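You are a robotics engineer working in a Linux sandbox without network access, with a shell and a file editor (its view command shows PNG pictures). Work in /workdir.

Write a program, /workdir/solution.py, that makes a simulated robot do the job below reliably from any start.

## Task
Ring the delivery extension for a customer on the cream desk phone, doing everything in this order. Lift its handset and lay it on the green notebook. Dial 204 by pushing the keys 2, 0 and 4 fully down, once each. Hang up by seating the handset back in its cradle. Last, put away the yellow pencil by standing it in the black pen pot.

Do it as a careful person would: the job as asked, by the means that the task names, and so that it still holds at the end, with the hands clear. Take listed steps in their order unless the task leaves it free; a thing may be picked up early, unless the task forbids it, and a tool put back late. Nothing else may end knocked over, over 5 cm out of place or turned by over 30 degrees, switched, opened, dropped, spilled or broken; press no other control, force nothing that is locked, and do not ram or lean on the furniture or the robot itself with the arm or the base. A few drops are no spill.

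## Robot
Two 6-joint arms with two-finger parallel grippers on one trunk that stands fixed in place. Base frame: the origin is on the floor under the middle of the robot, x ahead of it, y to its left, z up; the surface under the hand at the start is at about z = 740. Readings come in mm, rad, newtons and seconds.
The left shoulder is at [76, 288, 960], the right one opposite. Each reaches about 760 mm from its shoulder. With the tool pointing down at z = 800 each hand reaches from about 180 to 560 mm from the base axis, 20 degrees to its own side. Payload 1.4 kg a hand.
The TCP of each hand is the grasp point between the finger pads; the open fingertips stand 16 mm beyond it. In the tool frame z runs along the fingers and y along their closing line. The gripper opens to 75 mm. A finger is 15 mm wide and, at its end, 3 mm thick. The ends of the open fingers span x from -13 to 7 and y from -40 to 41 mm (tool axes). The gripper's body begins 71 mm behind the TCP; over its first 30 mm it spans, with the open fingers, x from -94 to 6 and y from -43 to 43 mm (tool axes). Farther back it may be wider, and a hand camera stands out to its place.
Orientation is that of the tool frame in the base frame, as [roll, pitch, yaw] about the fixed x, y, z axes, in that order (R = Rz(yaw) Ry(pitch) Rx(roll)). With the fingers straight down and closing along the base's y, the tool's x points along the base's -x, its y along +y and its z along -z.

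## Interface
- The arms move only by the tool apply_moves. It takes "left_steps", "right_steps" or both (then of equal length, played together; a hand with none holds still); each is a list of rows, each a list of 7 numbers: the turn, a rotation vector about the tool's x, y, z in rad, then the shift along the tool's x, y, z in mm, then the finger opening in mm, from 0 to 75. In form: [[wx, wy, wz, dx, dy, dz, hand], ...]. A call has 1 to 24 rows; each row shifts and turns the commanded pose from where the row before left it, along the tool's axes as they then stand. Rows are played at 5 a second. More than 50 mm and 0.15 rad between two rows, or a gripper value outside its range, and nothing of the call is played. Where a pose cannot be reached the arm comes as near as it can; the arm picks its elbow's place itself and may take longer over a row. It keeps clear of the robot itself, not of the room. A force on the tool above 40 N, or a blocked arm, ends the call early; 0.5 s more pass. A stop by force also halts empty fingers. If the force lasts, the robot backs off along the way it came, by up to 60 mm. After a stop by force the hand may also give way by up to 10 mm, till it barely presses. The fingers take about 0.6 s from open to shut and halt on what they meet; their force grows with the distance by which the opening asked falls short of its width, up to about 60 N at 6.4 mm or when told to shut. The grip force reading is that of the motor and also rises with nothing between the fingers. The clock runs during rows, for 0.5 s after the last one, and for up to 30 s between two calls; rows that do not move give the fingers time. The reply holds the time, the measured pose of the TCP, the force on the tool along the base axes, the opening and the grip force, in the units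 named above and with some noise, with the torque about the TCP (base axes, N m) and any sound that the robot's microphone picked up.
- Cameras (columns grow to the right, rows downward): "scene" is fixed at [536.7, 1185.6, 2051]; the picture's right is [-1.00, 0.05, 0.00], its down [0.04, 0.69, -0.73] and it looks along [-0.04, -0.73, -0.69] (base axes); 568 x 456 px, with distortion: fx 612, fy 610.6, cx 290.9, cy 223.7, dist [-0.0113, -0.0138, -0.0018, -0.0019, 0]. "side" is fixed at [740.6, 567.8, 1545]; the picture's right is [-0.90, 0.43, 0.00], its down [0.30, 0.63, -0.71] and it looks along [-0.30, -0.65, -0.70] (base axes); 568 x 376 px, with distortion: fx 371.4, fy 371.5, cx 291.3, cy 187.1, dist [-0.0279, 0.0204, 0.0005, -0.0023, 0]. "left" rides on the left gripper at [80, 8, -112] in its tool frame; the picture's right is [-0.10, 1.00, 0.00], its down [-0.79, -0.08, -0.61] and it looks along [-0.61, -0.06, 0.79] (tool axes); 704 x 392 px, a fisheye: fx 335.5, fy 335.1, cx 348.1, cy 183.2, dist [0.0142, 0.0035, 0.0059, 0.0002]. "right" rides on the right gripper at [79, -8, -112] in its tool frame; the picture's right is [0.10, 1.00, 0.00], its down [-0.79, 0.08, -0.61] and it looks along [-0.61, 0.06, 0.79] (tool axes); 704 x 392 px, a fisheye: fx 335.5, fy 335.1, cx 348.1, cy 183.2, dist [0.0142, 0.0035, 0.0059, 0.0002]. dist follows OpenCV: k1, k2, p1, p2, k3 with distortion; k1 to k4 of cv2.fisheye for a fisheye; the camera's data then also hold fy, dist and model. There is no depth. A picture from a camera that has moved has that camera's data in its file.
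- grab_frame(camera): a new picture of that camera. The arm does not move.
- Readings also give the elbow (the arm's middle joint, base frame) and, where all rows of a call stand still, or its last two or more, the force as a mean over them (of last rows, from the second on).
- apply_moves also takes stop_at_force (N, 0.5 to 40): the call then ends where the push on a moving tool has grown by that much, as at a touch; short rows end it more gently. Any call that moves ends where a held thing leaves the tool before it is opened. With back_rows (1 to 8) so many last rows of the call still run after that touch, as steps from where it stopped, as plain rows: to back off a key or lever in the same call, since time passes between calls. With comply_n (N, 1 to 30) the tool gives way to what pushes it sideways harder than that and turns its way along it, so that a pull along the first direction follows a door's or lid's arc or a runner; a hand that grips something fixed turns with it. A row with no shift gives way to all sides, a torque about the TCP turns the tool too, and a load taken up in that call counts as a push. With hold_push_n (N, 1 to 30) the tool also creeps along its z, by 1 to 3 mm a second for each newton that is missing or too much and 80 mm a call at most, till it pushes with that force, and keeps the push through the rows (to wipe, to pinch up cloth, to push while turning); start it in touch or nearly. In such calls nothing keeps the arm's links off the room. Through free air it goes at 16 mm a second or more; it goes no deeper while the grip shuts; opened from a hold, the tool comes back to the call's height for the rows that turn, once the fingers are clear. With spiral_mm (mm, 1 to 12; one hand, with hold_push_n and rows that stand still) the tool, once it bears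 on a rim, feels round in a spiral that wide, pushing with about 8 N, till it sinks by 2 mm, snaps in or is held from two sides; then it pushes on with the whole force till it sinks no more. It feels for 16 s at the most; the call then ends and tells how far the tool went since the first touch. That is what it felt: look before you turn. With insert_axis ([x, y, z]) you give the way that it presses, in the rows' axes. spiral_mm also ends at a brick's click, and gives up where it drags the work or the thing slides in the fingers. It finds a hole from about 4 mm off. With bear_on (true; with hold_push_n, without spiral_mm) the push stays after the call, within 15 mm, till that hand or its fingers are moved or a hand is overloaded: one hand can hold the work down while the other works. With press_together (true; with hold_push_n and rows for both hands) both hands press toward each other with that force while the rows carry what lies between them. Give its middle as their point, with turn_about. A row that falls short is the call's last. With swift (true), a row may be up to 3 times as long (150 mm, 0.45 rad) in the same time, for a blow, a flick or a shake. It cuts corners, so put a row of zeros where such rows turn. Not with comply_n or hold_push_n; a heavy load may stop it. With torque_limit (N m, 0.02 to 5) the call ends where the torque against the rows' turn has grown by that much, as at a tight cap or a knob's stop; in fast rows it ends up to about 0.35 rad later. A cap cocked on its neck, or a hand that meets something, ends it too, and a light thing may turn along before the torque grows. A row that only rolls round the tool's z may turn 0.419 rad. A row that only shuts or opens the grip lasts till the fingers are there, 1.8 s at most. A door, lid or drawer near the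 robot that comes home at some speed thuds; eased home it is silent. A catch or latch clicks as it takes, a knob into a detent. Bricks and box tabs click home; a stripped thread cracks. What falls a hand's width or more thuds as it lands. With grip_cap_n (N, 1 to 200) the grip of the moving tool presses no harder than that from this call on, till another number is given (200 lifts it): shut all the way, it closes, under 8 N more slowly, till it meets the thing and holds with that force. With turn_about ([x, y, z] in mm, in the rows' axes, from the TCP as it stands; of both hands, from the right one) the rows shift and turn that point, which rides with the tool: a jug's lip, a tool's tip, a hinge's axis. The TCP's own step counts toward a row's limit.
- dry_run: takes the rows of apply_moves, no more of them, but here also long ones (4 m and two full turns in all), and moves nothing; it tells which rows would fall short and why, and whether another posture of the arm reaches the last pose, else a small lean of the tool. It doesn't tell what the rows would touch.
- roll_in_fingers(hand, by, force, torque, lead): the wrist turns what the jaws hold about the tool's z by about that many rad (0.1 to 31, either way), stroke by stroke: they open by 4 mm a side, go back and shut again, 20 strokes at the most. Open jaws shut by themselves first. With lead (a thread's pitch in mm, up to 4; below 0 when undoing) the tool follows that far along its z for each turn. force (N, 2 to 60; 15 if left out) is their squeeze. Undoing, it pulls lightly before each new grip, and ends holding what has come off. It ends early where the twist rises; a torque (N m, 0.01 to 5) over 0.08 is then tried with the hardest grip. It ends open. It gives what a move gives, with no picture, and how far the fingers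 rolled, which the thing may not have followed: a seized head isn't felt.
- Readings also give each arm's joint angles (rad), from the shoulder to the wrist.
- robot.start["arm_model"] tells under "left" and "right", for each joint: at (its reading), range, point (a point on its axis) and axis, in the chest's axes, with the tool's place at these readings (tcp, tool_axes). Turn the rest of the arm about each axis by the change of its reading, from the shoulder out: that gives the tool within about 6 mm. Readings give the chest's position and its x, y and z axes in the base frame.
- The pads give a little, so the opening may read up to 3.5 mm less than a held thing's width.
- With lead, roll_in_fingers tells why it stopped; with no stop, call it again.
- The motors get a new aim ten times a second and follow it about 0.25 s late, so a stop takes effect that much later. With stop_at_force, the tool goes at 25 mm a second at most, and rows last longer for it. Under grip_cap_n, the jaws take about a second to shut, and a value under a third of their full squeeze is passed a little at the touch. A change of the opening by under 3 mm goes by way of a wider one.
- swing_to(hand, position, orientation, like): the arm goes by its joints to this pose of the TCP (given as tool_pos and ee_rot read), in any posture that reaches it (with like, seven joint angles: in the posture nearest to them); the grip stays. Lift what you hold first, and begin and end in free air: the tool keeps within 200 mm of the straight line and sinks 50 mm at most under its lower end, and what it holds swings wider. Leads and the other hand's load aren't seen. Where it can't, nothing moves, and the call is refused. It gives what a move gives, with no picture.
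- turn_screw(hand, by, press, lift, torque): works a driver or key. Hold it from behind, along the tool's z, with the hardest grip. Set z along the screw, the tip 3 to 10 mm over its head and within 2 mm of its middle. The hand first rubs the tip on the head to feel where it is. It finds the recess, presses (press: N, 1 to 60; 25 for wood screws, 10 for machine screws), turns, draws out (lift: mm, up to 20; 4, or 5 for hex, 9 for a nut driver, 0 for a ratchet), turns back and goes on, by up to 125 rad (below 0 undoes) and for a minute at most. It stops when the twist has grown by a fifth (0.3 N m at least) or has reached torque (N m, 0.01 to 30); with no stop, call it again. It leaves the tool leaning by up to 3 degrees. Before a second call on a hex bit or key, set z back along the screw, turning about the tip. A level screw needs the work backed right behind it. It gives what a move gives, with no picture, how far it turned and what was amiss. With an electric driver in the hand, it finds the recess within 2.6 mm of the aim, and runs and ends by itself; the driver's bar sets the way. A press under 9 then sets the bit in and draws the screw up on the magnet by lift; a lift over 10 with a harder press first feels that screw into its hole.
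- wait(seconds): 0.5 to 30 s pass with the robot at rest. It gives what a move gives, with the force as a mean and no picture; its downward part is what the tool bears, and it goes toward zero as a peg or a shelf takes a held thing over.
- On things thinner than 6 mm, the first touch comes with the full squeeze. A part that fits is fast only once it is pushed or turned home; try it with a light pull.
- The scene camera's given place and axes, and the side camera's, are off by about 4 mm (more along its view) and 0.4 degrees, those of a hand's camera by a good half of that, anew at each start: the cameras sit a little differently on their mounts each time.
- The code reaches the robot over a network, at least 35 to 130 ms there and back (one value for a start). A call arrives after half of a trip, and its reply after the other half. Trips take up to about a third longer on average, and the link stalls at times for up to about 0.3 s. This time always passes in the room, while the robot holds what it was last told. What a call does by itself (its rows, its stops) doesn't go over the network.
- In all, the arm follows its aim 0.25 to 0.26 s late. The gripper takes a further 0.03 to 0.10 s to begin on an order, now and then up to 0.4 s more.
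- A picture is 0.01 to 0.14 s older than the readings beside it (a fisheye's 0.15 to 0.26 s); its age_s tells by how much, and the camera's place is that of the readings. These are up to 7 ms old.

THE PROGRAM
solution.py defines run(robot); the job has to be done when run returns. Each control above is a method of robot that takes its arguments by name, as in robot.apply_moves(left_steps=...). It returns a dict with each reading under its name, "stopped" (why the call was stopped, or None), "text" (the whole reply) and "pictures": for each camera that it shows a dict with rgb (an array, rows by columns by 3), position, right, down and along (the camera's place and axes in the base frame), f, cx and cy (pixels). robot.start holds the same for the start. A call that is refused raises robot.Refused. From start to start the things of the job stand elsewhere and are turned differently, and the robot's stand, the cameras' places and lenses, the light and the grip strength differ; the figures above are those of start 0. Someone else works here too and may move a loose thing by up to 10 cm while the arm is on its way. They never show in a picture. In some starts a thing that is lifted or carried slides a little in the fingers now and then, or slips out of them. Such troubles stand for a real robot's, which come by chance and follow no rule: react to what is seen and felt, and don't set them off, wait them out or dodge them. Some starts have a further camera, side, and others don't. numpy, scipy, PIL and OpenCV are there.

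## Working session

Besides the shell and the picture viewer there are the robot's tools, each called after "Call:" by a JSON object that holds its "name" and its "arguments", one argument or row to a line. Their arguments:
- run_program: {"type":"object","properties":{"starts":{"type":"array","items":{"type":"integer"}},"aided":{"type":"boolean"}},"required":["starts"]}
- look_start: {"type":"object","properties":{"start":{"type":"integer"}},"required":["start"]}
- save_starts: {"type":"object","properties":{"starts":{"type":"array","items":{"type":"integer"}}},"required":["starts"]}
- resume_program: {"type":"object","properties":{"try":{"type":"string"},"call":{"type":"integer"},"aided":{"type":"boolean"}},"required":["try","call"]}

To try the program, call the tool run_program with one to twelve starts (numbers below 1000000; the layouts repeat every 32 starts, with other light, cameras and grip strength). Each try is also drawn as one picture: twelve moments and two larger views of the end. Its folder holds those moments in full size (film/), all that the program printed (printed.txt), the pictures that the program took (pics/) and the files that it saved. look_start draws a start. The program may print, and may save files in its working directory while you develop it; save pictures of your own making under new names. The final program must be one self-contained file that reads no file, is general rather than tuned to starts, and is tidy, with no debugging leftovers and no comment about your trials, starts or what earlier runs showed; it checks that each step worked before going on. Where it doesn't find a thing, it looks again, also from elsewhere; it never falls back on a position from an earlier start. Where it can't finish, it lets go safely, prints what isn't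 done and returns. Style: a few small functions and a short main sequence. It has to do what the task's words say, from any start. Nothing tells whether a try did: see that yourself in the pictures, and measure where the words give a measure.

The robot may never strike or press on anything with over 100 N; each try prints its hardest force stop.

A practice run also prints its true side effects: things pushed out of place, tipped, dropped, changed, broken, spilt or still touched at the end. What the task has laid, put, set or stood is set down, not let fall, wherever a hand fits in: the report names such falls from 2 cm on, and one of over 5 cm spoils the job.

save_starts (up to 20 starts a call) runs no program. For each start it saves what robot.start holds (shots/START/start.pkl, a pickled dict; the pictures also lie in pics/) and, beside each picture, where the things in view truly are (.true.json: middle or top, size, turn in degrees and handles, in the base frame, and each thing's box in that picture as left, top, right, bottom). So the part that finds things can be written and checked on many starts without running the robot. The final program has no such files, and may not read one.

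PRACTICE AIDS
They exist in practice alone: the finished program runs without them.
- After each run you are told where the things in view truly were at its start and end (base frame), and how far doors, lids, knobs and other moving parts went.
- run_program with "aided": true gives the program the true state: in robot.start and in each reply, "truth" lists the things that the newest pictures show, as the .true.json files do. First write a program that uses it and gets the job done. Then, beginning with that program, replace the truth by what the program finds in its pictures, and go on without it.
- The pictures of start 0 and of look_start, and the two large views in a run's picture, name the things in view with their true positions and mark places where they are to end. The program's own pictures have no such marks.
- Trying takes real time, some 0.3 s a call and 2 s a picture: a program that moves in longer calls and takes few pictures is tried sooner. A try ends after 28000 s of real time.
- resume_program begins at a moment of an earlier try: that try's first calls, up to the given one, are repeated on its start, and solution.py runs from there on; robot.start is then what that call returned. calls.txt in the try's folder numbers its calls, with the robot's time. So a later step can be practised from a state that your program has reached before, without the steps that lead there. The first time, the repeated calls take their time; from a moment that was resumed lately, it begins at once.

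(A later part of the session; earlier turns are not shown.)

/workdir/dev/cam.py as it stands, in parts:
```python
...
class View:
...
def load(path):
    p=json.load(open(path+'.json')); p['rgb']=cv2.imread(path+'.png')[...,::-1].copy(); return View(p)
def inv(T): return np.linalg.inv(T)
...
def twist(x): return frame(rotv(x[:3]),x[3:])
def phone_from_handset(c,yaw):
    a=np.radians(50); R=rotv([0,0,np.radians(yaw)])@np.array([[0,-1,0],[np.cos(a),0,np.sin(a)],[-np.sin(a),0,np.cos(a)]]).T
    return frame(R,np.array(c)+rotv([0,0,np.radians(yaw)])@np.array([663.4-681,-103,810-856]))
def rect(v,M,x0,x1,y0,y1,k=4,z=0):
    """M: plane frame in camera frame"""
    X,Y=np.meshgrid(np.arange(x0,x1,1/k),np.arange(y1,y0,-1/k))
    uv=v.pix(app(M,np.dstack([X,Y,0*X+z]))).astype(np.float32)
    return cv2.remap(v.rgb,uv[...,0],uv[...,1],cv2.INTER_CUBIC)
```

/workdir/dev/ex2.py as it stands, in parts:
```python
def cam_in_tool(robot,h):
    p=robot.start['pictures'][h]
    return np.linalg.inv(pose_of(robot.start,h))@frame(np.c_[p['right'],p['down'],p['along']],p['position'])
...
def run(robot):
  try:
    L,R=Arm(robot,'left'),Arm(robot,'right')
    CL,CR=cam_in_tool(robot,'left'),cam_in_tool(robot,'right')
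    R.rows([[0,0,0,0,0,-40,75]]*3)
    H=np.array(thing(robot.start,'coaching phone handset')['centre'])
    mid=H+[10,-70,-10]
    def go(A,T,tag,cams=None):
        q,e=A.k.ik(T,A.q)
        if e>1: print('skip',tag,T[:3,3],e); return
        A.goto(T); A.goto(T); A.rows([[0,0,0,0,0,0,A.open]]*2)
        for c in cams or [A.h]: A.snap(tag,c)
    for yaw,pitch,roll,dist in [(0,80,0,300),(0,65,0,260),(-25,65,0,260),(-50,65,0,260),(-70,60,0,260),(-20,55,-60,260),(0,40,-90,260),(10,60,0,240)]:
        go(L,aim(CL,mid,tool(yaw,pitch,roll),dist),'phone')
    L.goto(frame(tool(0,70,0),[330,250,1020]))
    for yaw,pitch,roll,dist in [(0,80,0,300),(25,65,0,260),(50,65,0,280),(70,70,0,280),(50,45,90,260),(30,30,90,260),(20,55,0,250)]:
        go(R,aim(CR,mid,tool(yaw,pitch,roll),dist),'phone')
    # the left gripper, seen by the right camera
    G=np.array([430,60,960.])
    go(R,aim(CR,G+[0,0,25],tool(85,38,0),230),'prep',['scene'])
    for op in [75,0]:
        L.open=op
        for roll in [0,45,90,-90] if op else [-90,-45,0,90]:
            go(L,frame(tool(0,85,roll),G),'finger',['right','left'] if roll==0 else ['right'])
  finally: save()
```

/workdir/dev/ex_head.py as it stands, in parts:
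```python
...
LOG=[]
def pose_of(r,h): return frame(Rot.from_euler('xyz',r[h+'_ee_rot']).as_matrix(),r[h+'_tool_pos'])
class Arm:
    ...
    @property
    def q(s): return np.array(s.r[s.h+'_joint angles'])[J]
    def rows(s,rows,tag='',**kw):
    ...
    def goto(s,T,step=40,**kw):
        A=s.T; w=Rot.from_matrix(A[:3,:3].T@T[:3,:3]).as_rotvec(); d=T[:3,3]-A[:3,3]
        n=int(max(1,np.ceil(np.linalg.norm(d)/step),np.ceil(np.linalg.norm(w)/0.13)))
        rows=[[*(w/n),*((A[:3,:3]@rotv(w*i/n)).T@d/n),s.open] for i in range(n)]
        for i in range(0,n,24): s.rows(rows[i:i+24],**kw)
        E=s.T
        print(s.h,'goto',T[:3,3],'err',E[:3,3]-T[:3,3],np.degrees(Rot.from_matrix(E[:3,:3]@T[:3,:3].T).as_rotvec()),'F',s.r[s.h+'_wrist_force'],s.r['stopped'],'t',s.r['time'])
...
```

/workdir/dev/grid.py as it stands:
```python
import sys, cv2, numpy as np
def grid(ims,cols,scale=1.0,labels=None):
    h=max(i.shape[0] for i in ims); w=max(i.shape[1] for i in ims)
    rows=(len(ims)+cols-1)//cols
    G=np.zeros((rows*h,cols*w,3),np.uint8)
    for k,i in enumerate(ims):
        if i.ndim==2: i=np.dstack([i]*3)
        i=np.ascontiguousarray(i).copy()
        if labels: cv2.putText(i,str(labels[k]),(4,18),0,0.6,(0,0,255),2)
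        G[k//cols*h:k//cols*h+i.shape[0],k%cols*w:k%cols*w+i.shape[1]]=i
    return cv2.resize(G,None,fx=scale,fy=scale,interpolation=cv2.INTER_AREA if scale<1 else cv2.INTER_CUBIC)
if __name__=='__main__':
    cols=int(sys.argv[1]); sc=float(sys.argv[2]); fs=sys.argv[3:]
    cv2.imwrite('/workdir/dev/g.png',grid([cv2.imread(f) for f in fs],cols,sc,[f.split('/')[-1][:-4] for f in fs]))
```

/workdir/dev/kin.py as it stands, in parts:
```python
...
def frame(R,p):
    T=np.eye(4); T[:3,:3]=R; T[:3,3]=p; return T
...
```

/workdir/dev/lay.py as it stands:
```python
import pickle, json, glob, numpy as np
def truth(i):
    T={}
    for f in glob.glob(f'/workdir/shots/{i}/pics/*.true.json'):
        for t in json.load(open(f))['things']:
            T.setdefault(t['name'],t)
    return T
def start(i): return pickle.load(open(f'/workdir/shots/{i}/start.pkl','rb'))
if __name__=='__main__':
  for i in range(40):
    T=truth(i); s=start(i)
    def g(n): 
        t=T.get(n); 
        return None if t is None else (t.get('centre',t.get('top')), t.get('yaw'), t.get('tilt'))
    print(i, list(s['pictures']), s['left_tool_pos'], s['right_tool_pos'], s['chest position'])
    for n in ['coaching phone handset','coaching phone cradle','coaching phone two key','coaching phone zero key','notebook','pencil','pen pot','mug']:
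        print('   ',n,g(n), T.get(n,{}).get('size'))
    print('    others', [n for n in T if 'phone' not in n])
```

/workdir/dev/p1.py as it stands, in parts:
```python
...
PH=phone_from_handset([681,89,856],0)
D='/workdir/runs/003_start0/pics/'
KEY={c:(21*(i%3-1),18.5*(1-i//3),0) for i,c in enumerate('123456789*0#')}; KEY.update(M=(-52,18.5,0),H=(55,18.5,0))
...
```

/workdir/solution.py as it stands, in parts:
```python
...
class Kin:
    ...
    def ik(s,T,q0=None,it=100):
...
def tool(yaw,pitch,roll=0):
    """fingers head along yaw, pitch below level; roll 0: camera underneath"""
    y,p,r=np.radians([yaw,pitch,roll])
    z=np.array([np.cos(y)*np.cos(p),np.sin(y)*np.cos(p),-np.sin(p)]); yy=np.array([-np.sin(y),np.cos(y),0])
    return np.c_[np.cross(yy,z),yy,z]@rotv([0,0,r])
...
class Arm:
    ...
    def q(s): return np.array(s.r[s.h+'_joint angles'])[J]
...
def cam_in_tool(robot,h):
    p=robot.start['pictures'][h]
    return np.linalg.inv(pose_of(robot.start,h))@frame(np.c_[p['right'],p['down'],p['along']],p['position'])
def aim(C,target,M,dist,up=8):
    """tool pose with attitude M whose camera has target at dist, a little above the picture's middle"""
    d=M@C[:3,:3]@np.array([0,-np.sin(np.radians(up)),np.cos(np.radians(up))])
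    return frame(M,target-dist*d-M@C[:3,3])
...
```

```bash
cd /workdir/dev; python3 - <<'E'
exec(open('/workdir/solution.py').read())
from lay import *
class Rb: start=start(0)
r=Rb(); C={'left':cam_in_tool(r,'left'),'right':cam_in_tool(r,'right')}
mid=np.array([691,19,846])
for h in C:
  K=Kin(r.start,h); sg=1 if h=='right' else -1
  for yaw in [-15,15,45,70]:
    for pitch in [25,45,60]:
      out=[]
      for roll in [-90,-45,0,45,90]:
        T=aim(C[h],mid,tool(sg*yaw,pitch,sg*roll),270); q,e=K.ik(T,it=40)
        if e<1 and q[2]>0.6:
            c=(T@C[h])[:3,3]-mid
            out.append(f'r{sg*roll}:az{np.degrees(np.arctan2(-c[1],-c[0])):.0f},el{np.degrees(np.arcsin(c[2]/270)):.0f},z{T[2,3]:.0f}')
      print(h,sg*yaw,pitch,*out)
E
```

```text
left 15 25 r90:az-18,el24,z903 r45:az-8,el5,z867 r0:az12,el-5,z849 r-45:az33,el1,z860
left 15 45 r45:az-10,el23,z909 r0:az12,el15,z895
left 15 60
left -15 25 r90:az-48,el24,z903 r45:az-38,el5,z867 r0:az-18,el-5,z849 r-45:az3,el1,z860 r-90:az16,el19,z893
left -15 45 r90:az-55,el40,z937 r45:az-40,el23,z909 r0:az-18,el15,z895 r-45:az5,el20,z903 r-90:az22,el35,z929
left -15 60
left -45 25 r90:az-78,el24,z903 r45:az-68,el5,z867 r0:az-48,el-5,z849 r-45:az-27,el1,z860 r-90:az-14,el19,z893
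left -45 45 r90:az-85,el40,z937 r45:az-70,el23,z909 r0:az-48,el15,z895 r-45:az-25,el20,z903 r-90:az-8,el35,z929
left -45 60
left -70 25 r45:az-93,el5,z867 r0:az-73,el-5,z849 r-45:az-52,el1,z860 r-90:az-39,el19,z893
left -70 45
left -70 60
right -15 25 r-90:az18,el24,z903 r-45:az8,el5,z867 r0:az-12,el-5,z850 r45:az-33,el1,z860
right -15 45
right -15 60
right 15 25 r-90:az48,el24,z903 r-45:az38,el5,z867 r0:az18,el-5,z850 r45:az-3,el1,z860 r90:az-16,el19,z893
right 15 45 r-90:az55,el40,z936 r-45:az40,el23,z909 r0:az18,el15,z895 r45:az-5,el20,z904 r90:az-22,el36,z929
right 15 60
right 45 25 r-90:az78,el24,z903 r-45:az68,el5,z867 r0:az48,el-5,z850 r45:az27,el1,z860 r90:az14,el19,z893
right 45 45 r-90:az85,el40,z936 r-45:az70,el23,z909 r0:az48,el15,z895 r45:az25,el20,z904 r90:az8,el36,z929
right 45 60
right 70 25 r-45:az93,el5,z867 r0:az73,el-5,z850 r45:az52,el1,z860 r90:az39,el19,z893
right 70 45
right 70 60
```

```bash
cd /workdir; python3 - <<'E'
s=open('dev/ex2.py').read()
s=s.replace("[(0,80,0,300),(0,65,0,260),(-25,65,0,260),(-50,65,0,260),(-70,60,0,260),(-20,55,-60,260),(0,40,-90,260),(10,60,0,240)]","[(-15,45,0,270),(-15,45,-45,270),(-15,45,-90,270),(-45,45,-90,270),(-45,45,0,270),(-45,45,45,280),(-45,45,90,290),(-45,25,90,290),(0,45,0,270)]")
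s=s.replace("[(0,80,0,300),(25,65,0,260),(50,65,0,280),(70,70,0,280),(50,45,90,260),(30,30,90,260),(20,55,0,250)]","[(15,45,0,290),(15,45,-45,290),(45,45,-90,290),(45,45,-45,290),(45,45,45,270),(45,45,90,270),(15,45,90,270)]")
s=s.replace("G=np.array([430,60,960.])","G=np.array([430,90,950.])").replace("tool(0,85,roll)","tool(0,78,roll)").replace("[0,45,90,-90] if op else [-90,-45,0,90]","[0,45,90,-80] if op else [-80,-45,0,90]").replace("tool(85,38,0),230","tool(85,38,0),240")
s=s.replace("    go(R,aim(CR,G","    R.goto(frame(tool(45,45,0),[430,-120,1020]))\n    go(R,aim(CR,G")
open('dev/ex2.py','w').write(s)
E
cat dev/kin.py dev/ex_head.py dev/ex2.py > solution.py
```

```text
(no output)
```

Call:
{"name": "run_program", "arguments": {
  "starts": [0],
  "aided": true
}}

```text
start 0: the program ran to its end; ended at 106 s after 105 calls; force stops 0; side effects: none; picture: runs/004_start0/film.png
truly, at the start (base frame, mm): coaching phone handset middle [681.0, 89.0, 856.0], turned -90.0 degrees; notebook middle [371.0, 176.0, 746.0], turned 111.0 degrees; coaching phone two key middle [676.0, -14.0, 823.0], slid to 0.0 (shut 0.0, open 2.0); coaching phone zero key middle [641.0, -14.0, 780.0], slid to 0.0 (shut 0.0, open 2.0); coaching phone four key middle [665.0, 7.0, 809.0], slid to 0.0 (shut 0.0, open 2.0); coaching phone cradle top [696.0, 89.0, 844.0], turned -90.0 degrees; pencil middle [350.0, -91.0, 743.0], turned -180.0 degrees; pen pot middle [400.0, -248.0, 787.0], turned 180.0 degrees; ballpoint middle [412.0, -270.0, 805.0], turned -90.0 degrees; ballpoint middle [412.0, -226.0, 805.0], turned -90.0 degrees; sponge middle [560.0, -310.0, 756.0]; mug middle [590.0, -170.0, 787.0], turned 20.0 degrees; ticket card middle [570.0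, -480.0, 740.0], turned -87.0 degrees; ink pad middle [714.0, -320.0, 748.0], turned -90.0 degrees; coaching phone speaker key middle [641.0, -69.0, 780.0], slid to 0.0 (shut 0.0, open 2.0); coaching phone mute key middle [658.0, -69.0, 801.0], slid to 0.0 (shut 0.0, open 2.0)
truly, at the end (base frame, mm): coaching phone handset middle [681.0, 89.0, 856.0], turned -90.0 degrees; notebook middle [371.0, 176.0, 746.0], turned 111.0 degrees; coaching phone two key middle [676.0, -14.0, 823.0], slid to 0.0 (shut 0.0, open 2.0); coaching phone zero key middle [641.0, -14.0, 780.0], slid to 0.0 (shut 0.0, open 2.0); coaching phone four key middle [665.0, 7.0, 809.0], slid to 0.0 (shut 0.0, open 2.0); coaching phone cradle top [696.0, 89.0, 844.0], turned -90.0 degrees; pencil middle [350.0, -91.0, 743.0], turned -180.0 degrees; pen pot middle [400.0, -248.0, 787.0], turned 180.0 degrees; coaching phone redial key middle [658.0, 38.0, 801.0], slid to 0.0 (shut 0.0, open 2.0); ballpoint middle [412.0, -226.0, 805.0], turned -90.0 degrees; coaching phone mail key middle [676.0, 38.0, 823.0], slid to 0.0 (shut 0.0, open 2.0); coaching phone star key middle [641.0, 7.0, 780.0], slid to 0.0 (shut 0.0, open 2.0); coaching phone seven key middle [653.0, 7.0, 795.0], slid to 0.0 (shut 0.0, open 2.0); coaching phone one key middle [676.0, 7.0, 823.0], slid to 0.0 (shut 0.0, open 2.0); coaching phone eight key middle [653.0, -14.0, 795.0], slid to 0.0 (shut 0.0, open 2.0); coaching phone five key middle [665.0, -14.0, 809.0], slid to 0.0 (shut 0.0, open 2.0)
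truly, parts that move: coaching phone two key slides from 0 (shut) to 2 (open) mm: 0 at the start, 0 to 0 on the way, 0 at the end; coaching phone zero key slides from 0 (shut) to 2 (open) mm: 0 at the start, 0 to 0 on the way, 0 at the end; coaching phone four key slides from 0 (shut) to 2 (open) mm: 0 at the start, 0 to 0 on the way, 0 at the end; coaching phone speaker key slides from 0 (shut) to 2 (open) mm: 0 at the start, 0 to 0 on the way, 0 at the end; coaching phone mute key slides from 0 (shut) to 2 (open) mm: 0 at the start, 0 to 0 on the way, 0 at the end; coaching phone hold key slides from 0 (shut) to 2 (open) mm: 0 at the start, 0 to 0 on the way, 0 at the end; coaching phone mail key slides from 0 (shut) to 2 (open) mm: 0 at the start, 0 to 0 on the way, 0 at the end; coaching phone redial key slides from 0 (shut) to 2 (open) mm: 0 at the start, 0 to 0 on the way, 0 at the end
9, 2.7, -0.1] None t 60.5
right goto [584.76 -38.95 903.6 ] err [0.14 0.25 0.2 ] [ 0.2  -0.06 -0.04] F [6.9, 2.1, -0.9] None t 61.3
right goto [589.28  -7.21 929.24] err [-0.08 -0.19  2.06] [-0.11 -0.29  0.1 ] F [11.6, 4.0, 0.3] None t 64.5
right goto [589.28  -7.21 929.24] err [-0.28 -0.09  0.46] [-0.07 -0.25  0.1 ] F [5.8, 2.2, 1.0] None t 65.3
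right goto [589.8   47.16 929.24] err [-0.9   1.74 11.76] [ 0.64 -0.85  0.13] F [-8.1, -5.9, -1.9] None t 67.9
right goto [589.8   47.16 929.24] err [-0.5   0.74 -0.34] [-0.    0.23 -0.21] F [-5.4, -3.9, -0.9] None t 68.7
right goto [ 430. -120. 1020.] err [ 4.1  1.7 -4.2] [-0.4   0.2  -0.13] F [3.7, 2.4, 2.2] None t 73.5
right goto [ 424.94   -9.96 1004.13] err [-2.54 -2.74  2.97] [ 0.01 -0.2  -0.65] F [-7.0, -2.8, -4.3] None t 75.4
right goto [ 424.94   -9.96 1004.13] err [-0.84 -0.54 -0.13] [-0.09  0.03  0.2 ] F [-5.2, -0.9, -2.3] None t 76.1
left goto [430.  90. 950.] err [-5.   3.5  5.3] [-0.37 -0.2  -0.11] F [-3.5, 2.6, -0.5] None t 78.8
left goto [430.  90. 950.] err [-1.6 -0.6 -1.2] [ 0.03  0.43 -0.2 ] F [-6.9, 4.3, -2.5] None t 79.5
left goto [430.  90. 950.] err [ 0.3 -1.   0.6] [-2.6   0.01 12.61] F [-6.7, 5.5, -3.2] None t 82.6
left goto [430.  90. 950.] err [ 0.3 -1.   0.7] [-2.6   0.01 12.61] F [-3.5, 2.8, -1.8] None t 83.4
left goto [430.  90. 950.] err [ 0.3 -1.1  0.7] [-11.95  -0.03  56.63] F [-4.0, 2.3, -2.0] None t 85.2
left goto [430.  90. 950.] err [ 0.3 -1.1  0.7] [-11.95  -0.03  56.63] F [-4.5, 2.2, -1.3] None t 86.0
left goto [430.  90. 950.] err [ 0.7 -0.3 -5. ] [ 0.65  0.74 -1.08] F [2.2, -1.8, 1.0] None t 90.9
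left goto [430.  90. 950.] err [ 0.8 -0.7 -0.8] [0.13 0.14 0.1 ] F [4.0, -2.0, 0.1] None t 91.7
left goto [430.  90. 950.] err [-0.3  0.3  0.2] [0.07 0.09 0.09] F [4.4, -2.0, 1.0] None t 93.5
left goto [430.  90. 950.] err [-0.5  0.   0.1] [0.07 0.09 0.09] F [1.9, -1.5, -0.1] None t 94.3
left goto [430.  90. 950.] err [-1.4 -0.9  4.8] [-0.62 -1.01  0.29] F [-8.8, 3.7, -4.0] None t 96.9
left goto [430.  90. 950.] err [0.6 0.3 0.9] [-0.16 -0.2  -0.09] F [-3.8, 2.1, -1.2] None t 97.7
left goto [430.  90. 950.] err [-0.1  2.   0. ] [-0.09  0.31  0.47] F [-4.2, 3.6, -1.3] None t 100.7
left goto [430.  90. 950.] err [ 0.3 -0.7  0. ] [-0.09  0.2  -0.11] F [-6.1, 3.1, -1.6] None t 101.5
left goto [430.  90. 950.] err [ 0.3  0.  -0.6] [-12.02   0.03  57.07] F [-1.6, 1.1, 0.5] None t 104.2
left goto [430.  90. 950.] err [ 0.3 -0.1 -0.6] [-12.02   0.03  57.07] F [-3.2, 1.7, 0.5] None t 105.0
```

```bash
cd /workdir/runs/004_start0/pics; ls *.png | tr '\n' ' '; fs=$(ls *.png | grep -v ^000 | head -16); python3 /workdir/dev/grid.py 4 0.72 $fs; cp /workdir/dev/g.png /workdir/dev/g1.png;  fs=$(ls *.png | grep -v ^000 | tail -10 | grep right); python3 /workdir/dev/grid.py 3 0.9 $fs; python3 - <<'E'
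import pickle
L=pickle.load(open('/workdir/runs/004_start0/log.pkl','rb'))
for l in L:
    t=l[4]['text']
    extra=[x for x in t.split('\n') if not any(x.startswith(a) for a in ['time','left_','right_','chest','taken']) and 'joints allow' not in x]
    if extra: print(l[4].get('time'),extra)
E
```

```text
000_left.png 000_right.png 000_scene.png 000_side.png 006_left.png 010_left.png 015_left.png 020_left.png 025_left.png 029_left.png 034_left.png 038_left.png 043_left.png 049_right.png 054_right.png 058_right.png 063_right.png 068_right.png 073_right.png 077_right.png 083_scene.png 087_right.png 088_left.png 093_right.png 097_right.png 102_right.png 106_right.png 111_right.png 116_right.png 117_left.png 121_right.png 82.6 ['left hand out of reach, approached as far as the arm can: row 6 (row 6: the arm would meet the other arm; short by 0.0 mm and 0.105 rad)']
83.4 ['left hand out of reach, approached as far as the arm can: row 1 (row 1: the arm would meet the other arm; short by 1.0 mm and 0.105 rad)']
85.2 ['left hand out of reach, approached as far as the arm can: row 1 (row 1: the arm would meet the other arm; short by 0.0 mm and 0.122 rad)']
86.0 ['left hand out of reach, approached as far as the arm can: row 1 (row 1: the arm would meet the other arm; short by 0.0 mm and 0.122 rad)']
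104.2 ['left hand out of reach, approached as far as the arm can: row 5 (row 5: the arm would meet the other arm; short by 0.0 mm and 0.052 rad)']
105.0 ['left hand out of reach, approached as far as the arm can: row 1 (row 1: the arm would meet the other arm; short by 0.0 mm and 0.122 rad)']
```

View /workdir/dev/g1.png

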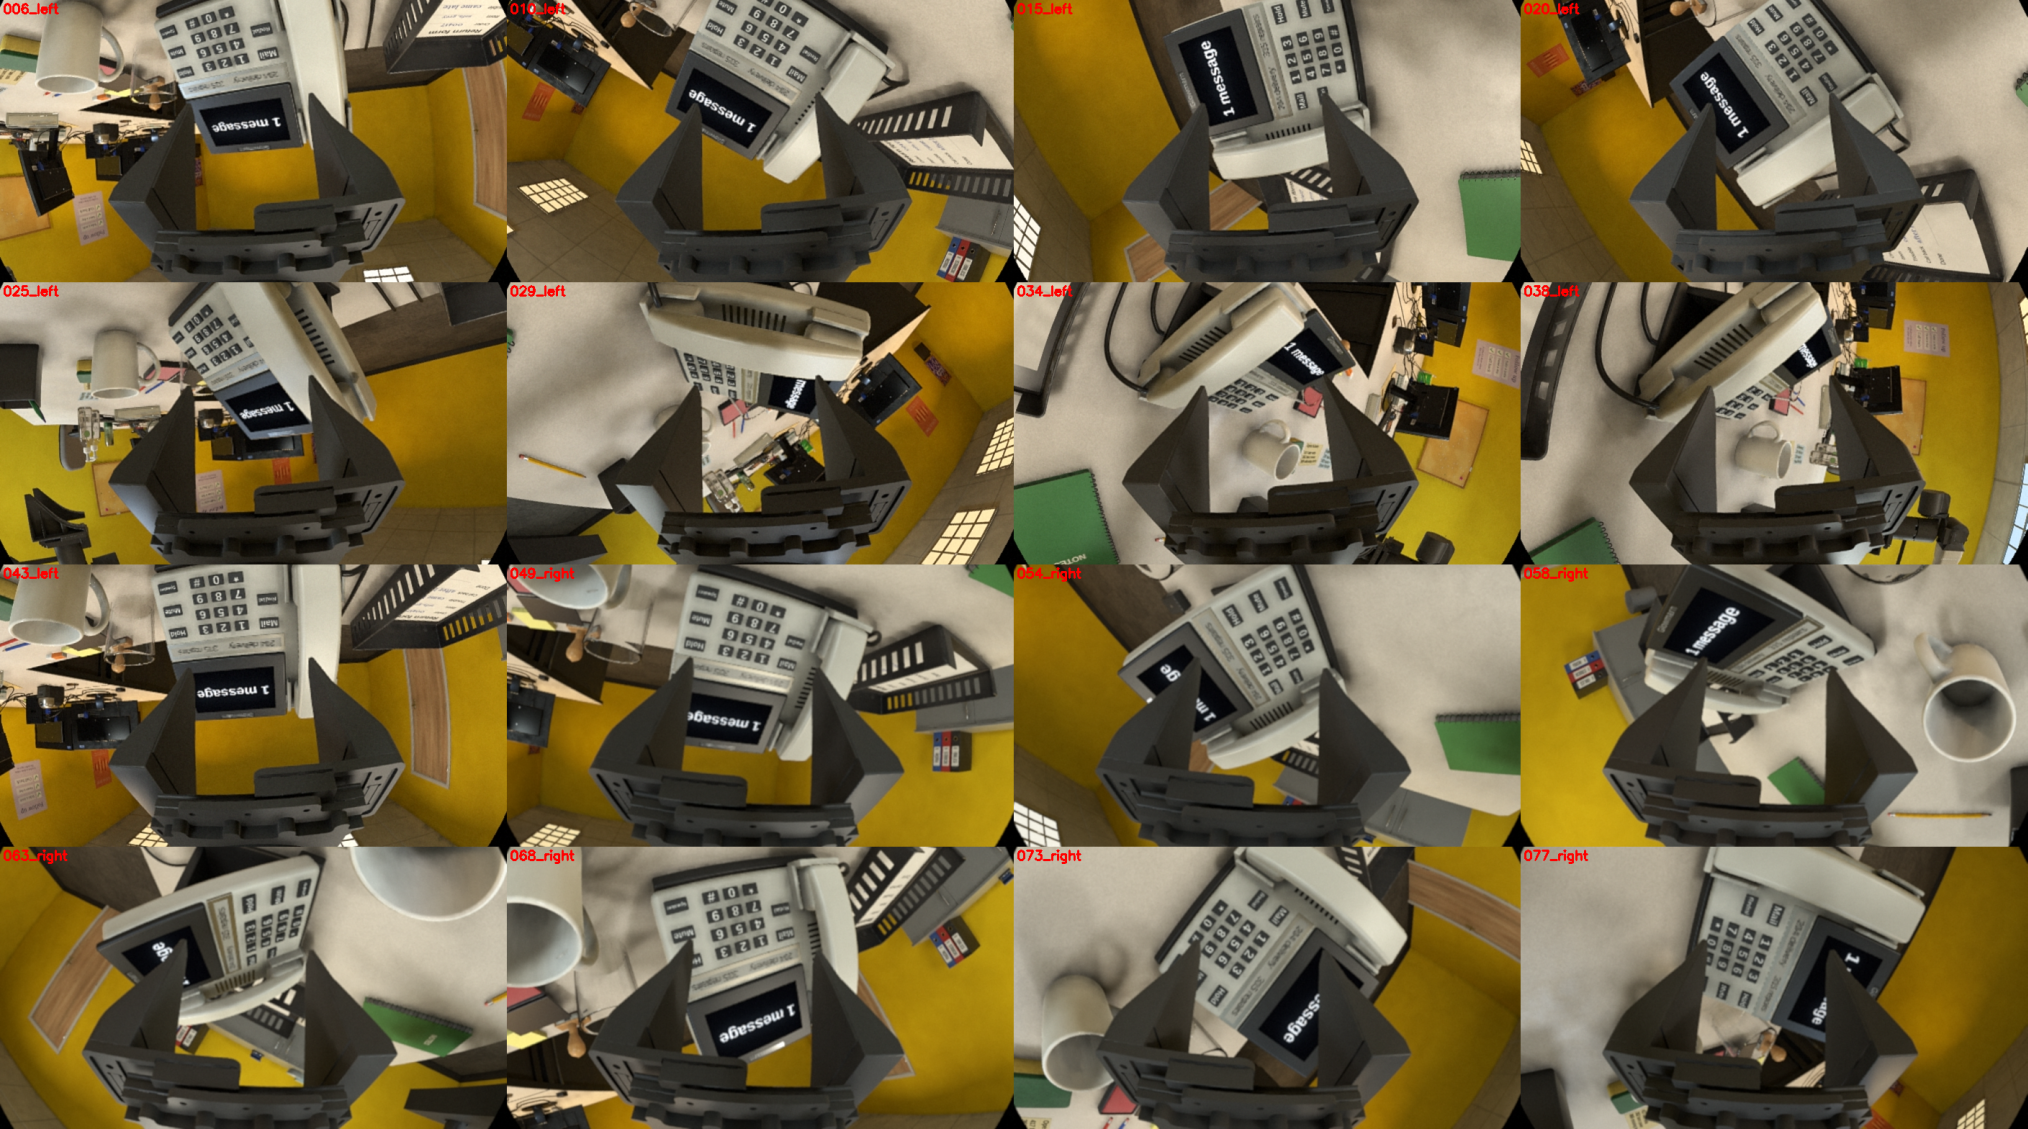

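View /workdir/dev/g.png

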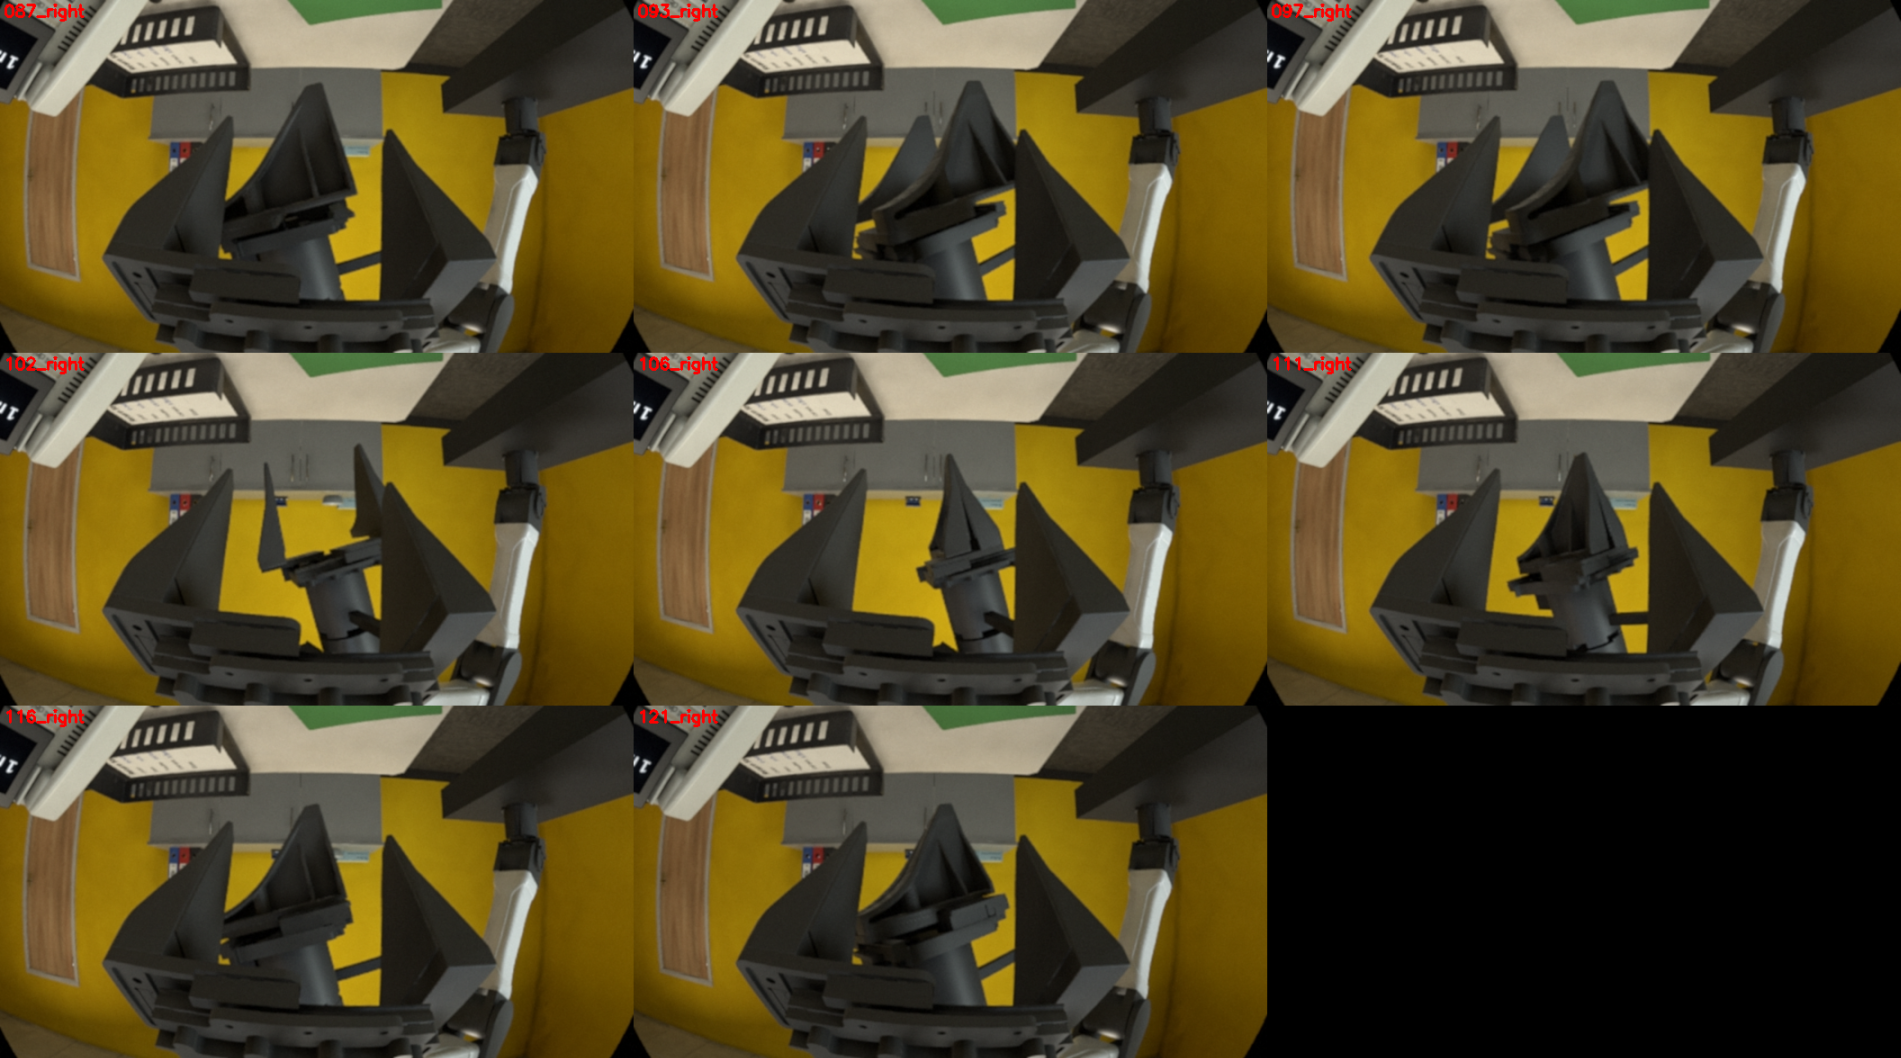

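```bash
cd /workdir/dev; cat > p2.py <<'E'
from cam import *; from grid import grid
import pickle
def gridlines(im,x0,x1,y0,y1,k,step=10):
    im=np.ascontiguousarray(im)
    o=im.copy()
    for x in range(int(np.ceil(x0/step))*step,int(x1),step):
        cv2.line(o,(int((x-x0)*k),0),(int((x-x0)*k),im.shape[0]),(0,0,255) if x==0 else (255,255,0),1)
    for y in range(int(np.ceil(y0/step))*step,int(y1),step):
        cv2.line(o,(0,int((y1-y)*k)),(im.shape[1],int((y1-y)*k)),(0,0,255) if y==0 else (255,255,0),1)
    im=cv2.addWeighted(im,0.7,o,0.3,0)
    for x in range(int(np.ceil(x0/step/2))*step*2,int(x1),step*2): cv2.putText(im,str(x),(int((x-x0)*k),12),0,0.4,(0,0,255),1)
    for y in range(int(np.ceil(y0/step/2))*step*2,int(y1),step*2): cv2.putText(im,str(y),(0,int((y1-y)*k)),0,0.4,(0,0,255),1)
    return im
def pose_of(r,h): return frame(Rot.from_euler('xyz',r[h+'_ee_rot']).as_matrix(),r[h+'_tool_pos'])
def snaps(run):
    L=pickle.load(open(f'/workdir/runs/{run}/log.pkl','rb')); last=None; out=[]
    for l in L:
        if l[2] is None: out.append((l[0],l[1],View(l[4]['pictures'][l[1]]),last))
        else: last=l[4]
    return out
if __name__=='__main__':
    S=[s for s in snaps('004_start0') if s[0]=='finger' and s[1]=='right']
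    ims=[]
    for k,ax in [(6,[0,2,1]),(3,[1,2,0]),(4,[1,2,0])]:
        _,_,v,r=S[k]; T=pose_of(r,'left'); M=inv(v.T)@frame(T[:3,ax],T[:3,3])
        box=(-110,40,-110,50) if k==6 else (-70,70,-110,50)
        im=rect(v,M,*box,4)[...,::-1]; im=(255*(im/255.)**0.55).astype(np.uint8)
        ims.append(gridlines(im,*box,4))
    cv2.imwrite('g.png',grid(ims,3))
E
python3 p2.py
```

```text
(no output)
```

View /workdir/dev/g.png

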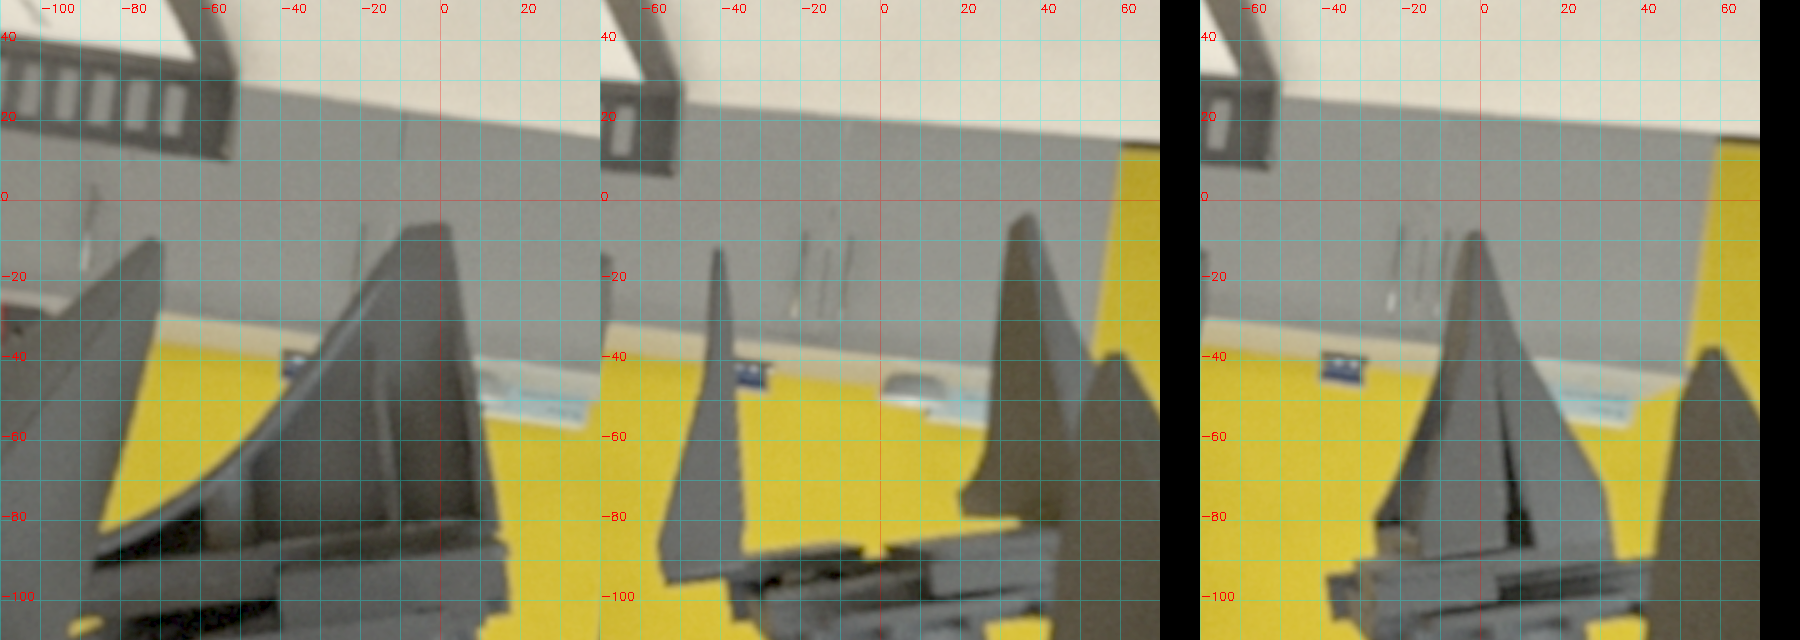

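```bash
cd /workdir/dev; cat > ph.py <<'E'
from p2 import *
from scipy.ndimage import map_coordinates, gaussian_filter, gaussian_filter1d
np.set_printoptions(precision=2,suppress=True,linewidth=170)
PAR=dict(kw=7.6,kh=5.6,hk=2.5,pv=18.5,fw=11,fh=6,xl=-52,xr=55,y1=18.5,y2=-10,y3=-37,dx0=-53,dx1=62,dy0=77,dy1=147,dw=0,bx0=-68,by0=58,bw=-2.5)
def boxes(p):
    B=[(21*(i%3-1),p['pv']*(1-i//3),p['kw'],p['kh'],0,p['hk']) for i in range(12)]
    B+=[(x,y,p['fw'],p['fh'],0,p['hk']) for x,y in [(p['xl'],p['y1']),(p['xl'],p['y2']),(p['xr'],p['y1']),(p['xr'],p['y2']),(p['xr'],p['y3'])]]
    B+=[((p['dx0']+p['dx1'])/2,(p['dy0']+p['dy1'])/2,(p['dx1']-p['dx0'])/2,(p['dy1']-p['dy0'])/2,p['dw'],0)]
    return B
def edges(p,eye):
    P=[];N=[]
    for x,y,a,b,w,h in boxes(p):
        for nx,ny in [(1,0),(-1,0),(0,1),(0,-1)]:
            for t in np.linspace(-.6,.6,3) if a<20 else np.linspace(-.92,.92,14):
                P.append([x+a*(nx+t*abs(ny)),y+b*(ny+t*abs(nx)),w,h]); N.append([nx,ny,0])
    for t in np.linspace(-60,65,16): P.append([t,p['by0'],p['bw'],0]); N.append([0,-1,0])
    P=np.array(P,float);N=np.array(N,float)
    P[:,2]-=P[:,3]*(np.sum((eye-P[:,:3])*N,1)>0)
    return P[:,:3],N
def samp(im,uv): return map_coordinates(im,[uv[...,1],uv[...,0]],order=1,cval=np.nan)
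def face_points():
    X,Y=np.meshgrid(np.arange(-66,68,4.),np.r_[np.arange(-48,34,3.7),np.arange(40,156,12.)]); P=np.c_[X.ravel(),Y.ravel(),0*X.ravel()-1]
    g=np.ones(len(P))
    for x,y,a,b,w,h in boxes(PAR)[:-1]: g-=0.7*np.clip((a-abs(P[:,0]-x))/3+.5,0,1)*np.clip((b-abs(P[:,1]-y))/3+.5,0,1)
    g[P[:,1]>58]=0.1
    return P,g
FP,FG=face_points()
def coarse(v,M,span=36):
    G=gaussian_filter(np.sqrt(v.gray),1.5); best=(-1,None)
    X,Y=np.meshgrid(np.arange(-66-span,68+span,2.),np.arange(-48-span,156+span,2.))
    x,y=X[span//2:-span//2,span//2:-span//2],Y[span//2:-span//2,span//2:-span//2]
    t=np.ones_like(x)
    for bx,by,a,b,w,h in boxes(PAR)[:-1]: t-=0.7*np.clip((a-abs(x-bx))/3+.5,0,1)*np.clip((b-abs(y-by))/3+.5,0,1)
    t[y>58]=0.1; t=t.astype(np.float32); t=t-cv2.GaussianBlur(t,(0,0),4)*0.8
    for roll in [-.07,0,.07]:
        for dw in range(-30,31,10):
            M2=M@twist([0,0,roll,0,0,dw]); I=samp(G,v.pix(app(M2,np.dstack([X,Y,0*X])))); I=np.nan_to_num(I,nan=np.nanmean(I)).astype(np.float32)
            I=I-cv2.GaussianBlur(I,(0,0),4)*0.8
            S=cv2.matchTemplate(I,t,cv2.TM_CCOEFF_NORMED); _,s,_,(i,j)=cv2.minMaxLoc(S)
            if s>best[0]: best=(s,M2@twist([0,0,0,2*i-span,2*j-span,0]))
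    return best
def search(v,M,P,N,r):
    s=np.arange(-r-3,r+3.01,0.25)
    uv=v.pix(app(M,P[:,None]+N[:,None]*s[:,None])); I=samp(np.sqrt(v.gray),uv)
    d=gaussian_filter1d(I,max(2,r*1.2),axis=1,order=1)[:,12:-12]; ok=np.isfinite(d).all(1); d=np.nan_to_num(d)
    k=d[:,1:-1].argmax(1)+1; i=np.arange(len(P)); a,b,c=d[i,k-1],d[i,k],d[i,k+1]
    ok&=(b>=a)&(b>=c)&(b>0.25*np.median(b[ok]))
    off=s[12:-12][k]+0.25*np.clip(0.5*(a-c)/(a-2*b+c-1e-9),-1,1)
    q=v.pix(app(M,P+N*off[:,None])); t=v.pix(app(M,P+N*off[:,None]+np.cross(N,[0,0,1.])))-q
    n=np.c_[t[:,1],-t[:,0]]/np.linalg.norm(t,axis=1)[:,None]
    return ok,q,n
def refine(v,M,par=PAR,radii=(4,3,2,1.5,1.5)):
    for r in radii:
        P,N=edges(par,inv(M)[:3,3]); ok,q,n=search(v,M,P,N,r)
        f=least_squares(lambda x:np.sum((v.pix(app(M@twist(x),P[ok]))-q[ok])*n[ok],1),np.zeros(6),loss='cauchy',f_scale=r/4,x_scale=[.01]*3+[1]*3)
        M=M@twist(f.x)
    return M,f.fun,ok,q,n
if __name__=='__main__':
    PH=phone_from_handset([681,89,856],0)
    S=[s for s in snaps('003_start0')+snaps('004_start0') if s[0] in('phone','key','hs')]
    out=[]
    for tag,h,v,r in S:
        M0=inv(v.T)@PH; s,M=coarse(v,M0); M,f,ok,q,n=refine(v,M)
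        T=pose_of(r,h); E=inv(T)@PH@inv(M)@inv(v.T)@T
        print(len(out),h,f'{s:.2f}',ok.sum(),(abs(f)<0.7).sum(),f'{np.median(abs(f)):.2f}','rot',np.degrees(T[:3,:3]@Rot.from_matrix(E[:3,:3]).as_rotvec()),'tcp',T[:3,:3]@E[:3,3],'q',np.array(r[h+'_joint angles'])[J])
        out.append((h,v,r,M,s))
    pickle.dump(out,open('views.pkl','wb'))
E
time python3 ph.py
```

```text
0 right 0.47 244 208 0.29 rot [-4.25  0.47  1.12] tcp [  5.12 -15.38 -30.62] q [0.59 0.57 1.75 0.05 2.01 1.99]
1 right 0.49 254 209 0.27 rot [-4.1   1.66  1.42] tcp [  7.17 -12.96 -26.89] q [ 0.55  0.73  1.62 -0.01  1.99  1.94]
2 right 0.47 244 191 0.36 rot [-3.83  2.81  1.28] tcp [  8.65 -12.06 -23.4 ] q [ 0.51  0.91  1.44 -0.    1.95  1.92]
3 right 0.57 209 191 0.24 rot [-4.68  4.1   0.66] tcp [ 11.57 -11.39 -20.91] q [ 0.63  0.78  1.55 -0.15  2.1   0.35]
4 right 0.45 170 147 0.27 rot [-4.45  4.31  0.85] tcp [ 10.04  -8.25 -19.05] q [ 0.59  0.94  1.38 -0.13  2.08  0.33]
5 left 0.30 106 103 0.16 rot [-0.25 -4.9   0.24] tcp [-21.95  -5.63  13.01] q [ 0.56  0.46  2.04 -0.53  2.09  0.21]
6 left 0.31 162 139 0.24 rot [-0.16 -5.6   0.41] tcp [-21.94  -4.39  12.47] q [ 0.5   0.62  1.86 -0.53  2.04  0.18]
7 left 0.36 181 156 0.23 rot [-0.03 -4.21  0.3 ] tcp [-18.51  -4.2   15.78] q [ 0.45  0.79  1.63 -0.46  2.    0.17]
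8 left 0.39 175 156 0.24 rot [ 0.46 -6.97  0.48] tcp [-22.3   -7.98  10.52] q [0.44 0.7  1.31 0.3  1.91 0.29]
9 left 0.51 253 230 0.20 rot [ 0.03 -5.58  0.03] tcp [-15.19  -6.59  11.5 ] q [0.48 0.69 1.4  0.28 1.72 0.15]
10 left 0.46 245 215 0.30 rot [-0.45 -8.22 -1.54] tcp [-15.43  -0.47   4.21] q [0.49 0.7  1.38 0.29 1.73 0.95]
11 left 0.49 226 191 0.24 rot [-0.4  -3.47 -0.83] tcp [-11.97  -1.72  15.51] q [0.51 0.71 1.34 0.31 1.75 1.75]
12 left 0.48 262 216 0.35 rot [ 1.25 -9.83  0.58] tcp [-24.22  -5.77   2.69] q [0.29 0.76 1.24 0.43 1.23 1.2 ]
13 left 0.37 214 191 0.31 rot [ 0.34 -4.67 -0.37] tcp [-9.4  -0.7  12.24] q [ 0.26  0.78  1.22  0.42  1.2  -0.39]
14 left 0.30 115 98 0.28 rot [-1.12 -0.14 -1.31] tcp [ 4.01 -8.47  8.47] q [ 0.24  0.78  1.18  0.47  1.2  -1.19]
15 left 0.29 136 130 0.24 rot [-0.42 -1.27 -0.69] tcp [-2.21 -2.61 12.62] q [ 0.23  0.79  1.1   0.54  1.19 -1.99]
16 left 0.24 107 87 0.21 rot [-2.56  0.56  1.34] tcp [ -1.24  35.3  -54.11] q [ 0.16  0.69  1.75 -0.34  1.01 -1.86]
17 left 0.52 251 231 0.24 rot [-0.36 -5.97 -0.77] tcp [-13.28  -4.69   8.51] q [0.58 0.78 1.23 0.44 1.97 0.43]
18 right 0.51 242 223 0.19 rot [-4.18  3.46 -0.28] tcp [  5.17  -8.08 -18.18] q [0.55 0.68 1.38 0.3  1.77 0.21]
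19 right 0.52 226 186 0.32 rot [-3.52  3.84  1.33] tcp [  1.95  -7.09 -17.99] q [ 0.53  0.69  1.34  0.35  1.76 -0.6 ]
20 right 0.42 145 128 0.27 rot [-1.95 -0.17  1.11] tcp [ -9.72 -21.96   3.64] q [ 0.3   0.84  1.01  0.56  1.24 -1.93]
21 right 0.51 155 110 0.42 rot [-1.23  2.25  1.68] tcp [ -5.17  -6.27 -18.78] q [ 0.29  0.8   1.14  0.48  1.23 -1.15]
22 right 0.48 239 203 0.25 rot [-3.36  3.84 -1.08] tcp [  2.66  -5.53 -15.91] q [0.34 0.81 1.18 0.41 1.26 0.46]
23 right 0.49 231 187 0.29 rot [-3.75 -1.37 -1.06] tcp [ -2.88  -6.28 -25.66] q [0.36 0.81 1.17 0.43 1.27 1.25]
24 right 0.53 241 196 0.29 rot [-4.17  1.92  1.23] tcp [  2.98 -13.   -23.33] q [0.57 0.8  1.18 0.4  1.79 1.8 ]
real	0m4.085s
user	0m3.613s
sys	0m0.434s
```

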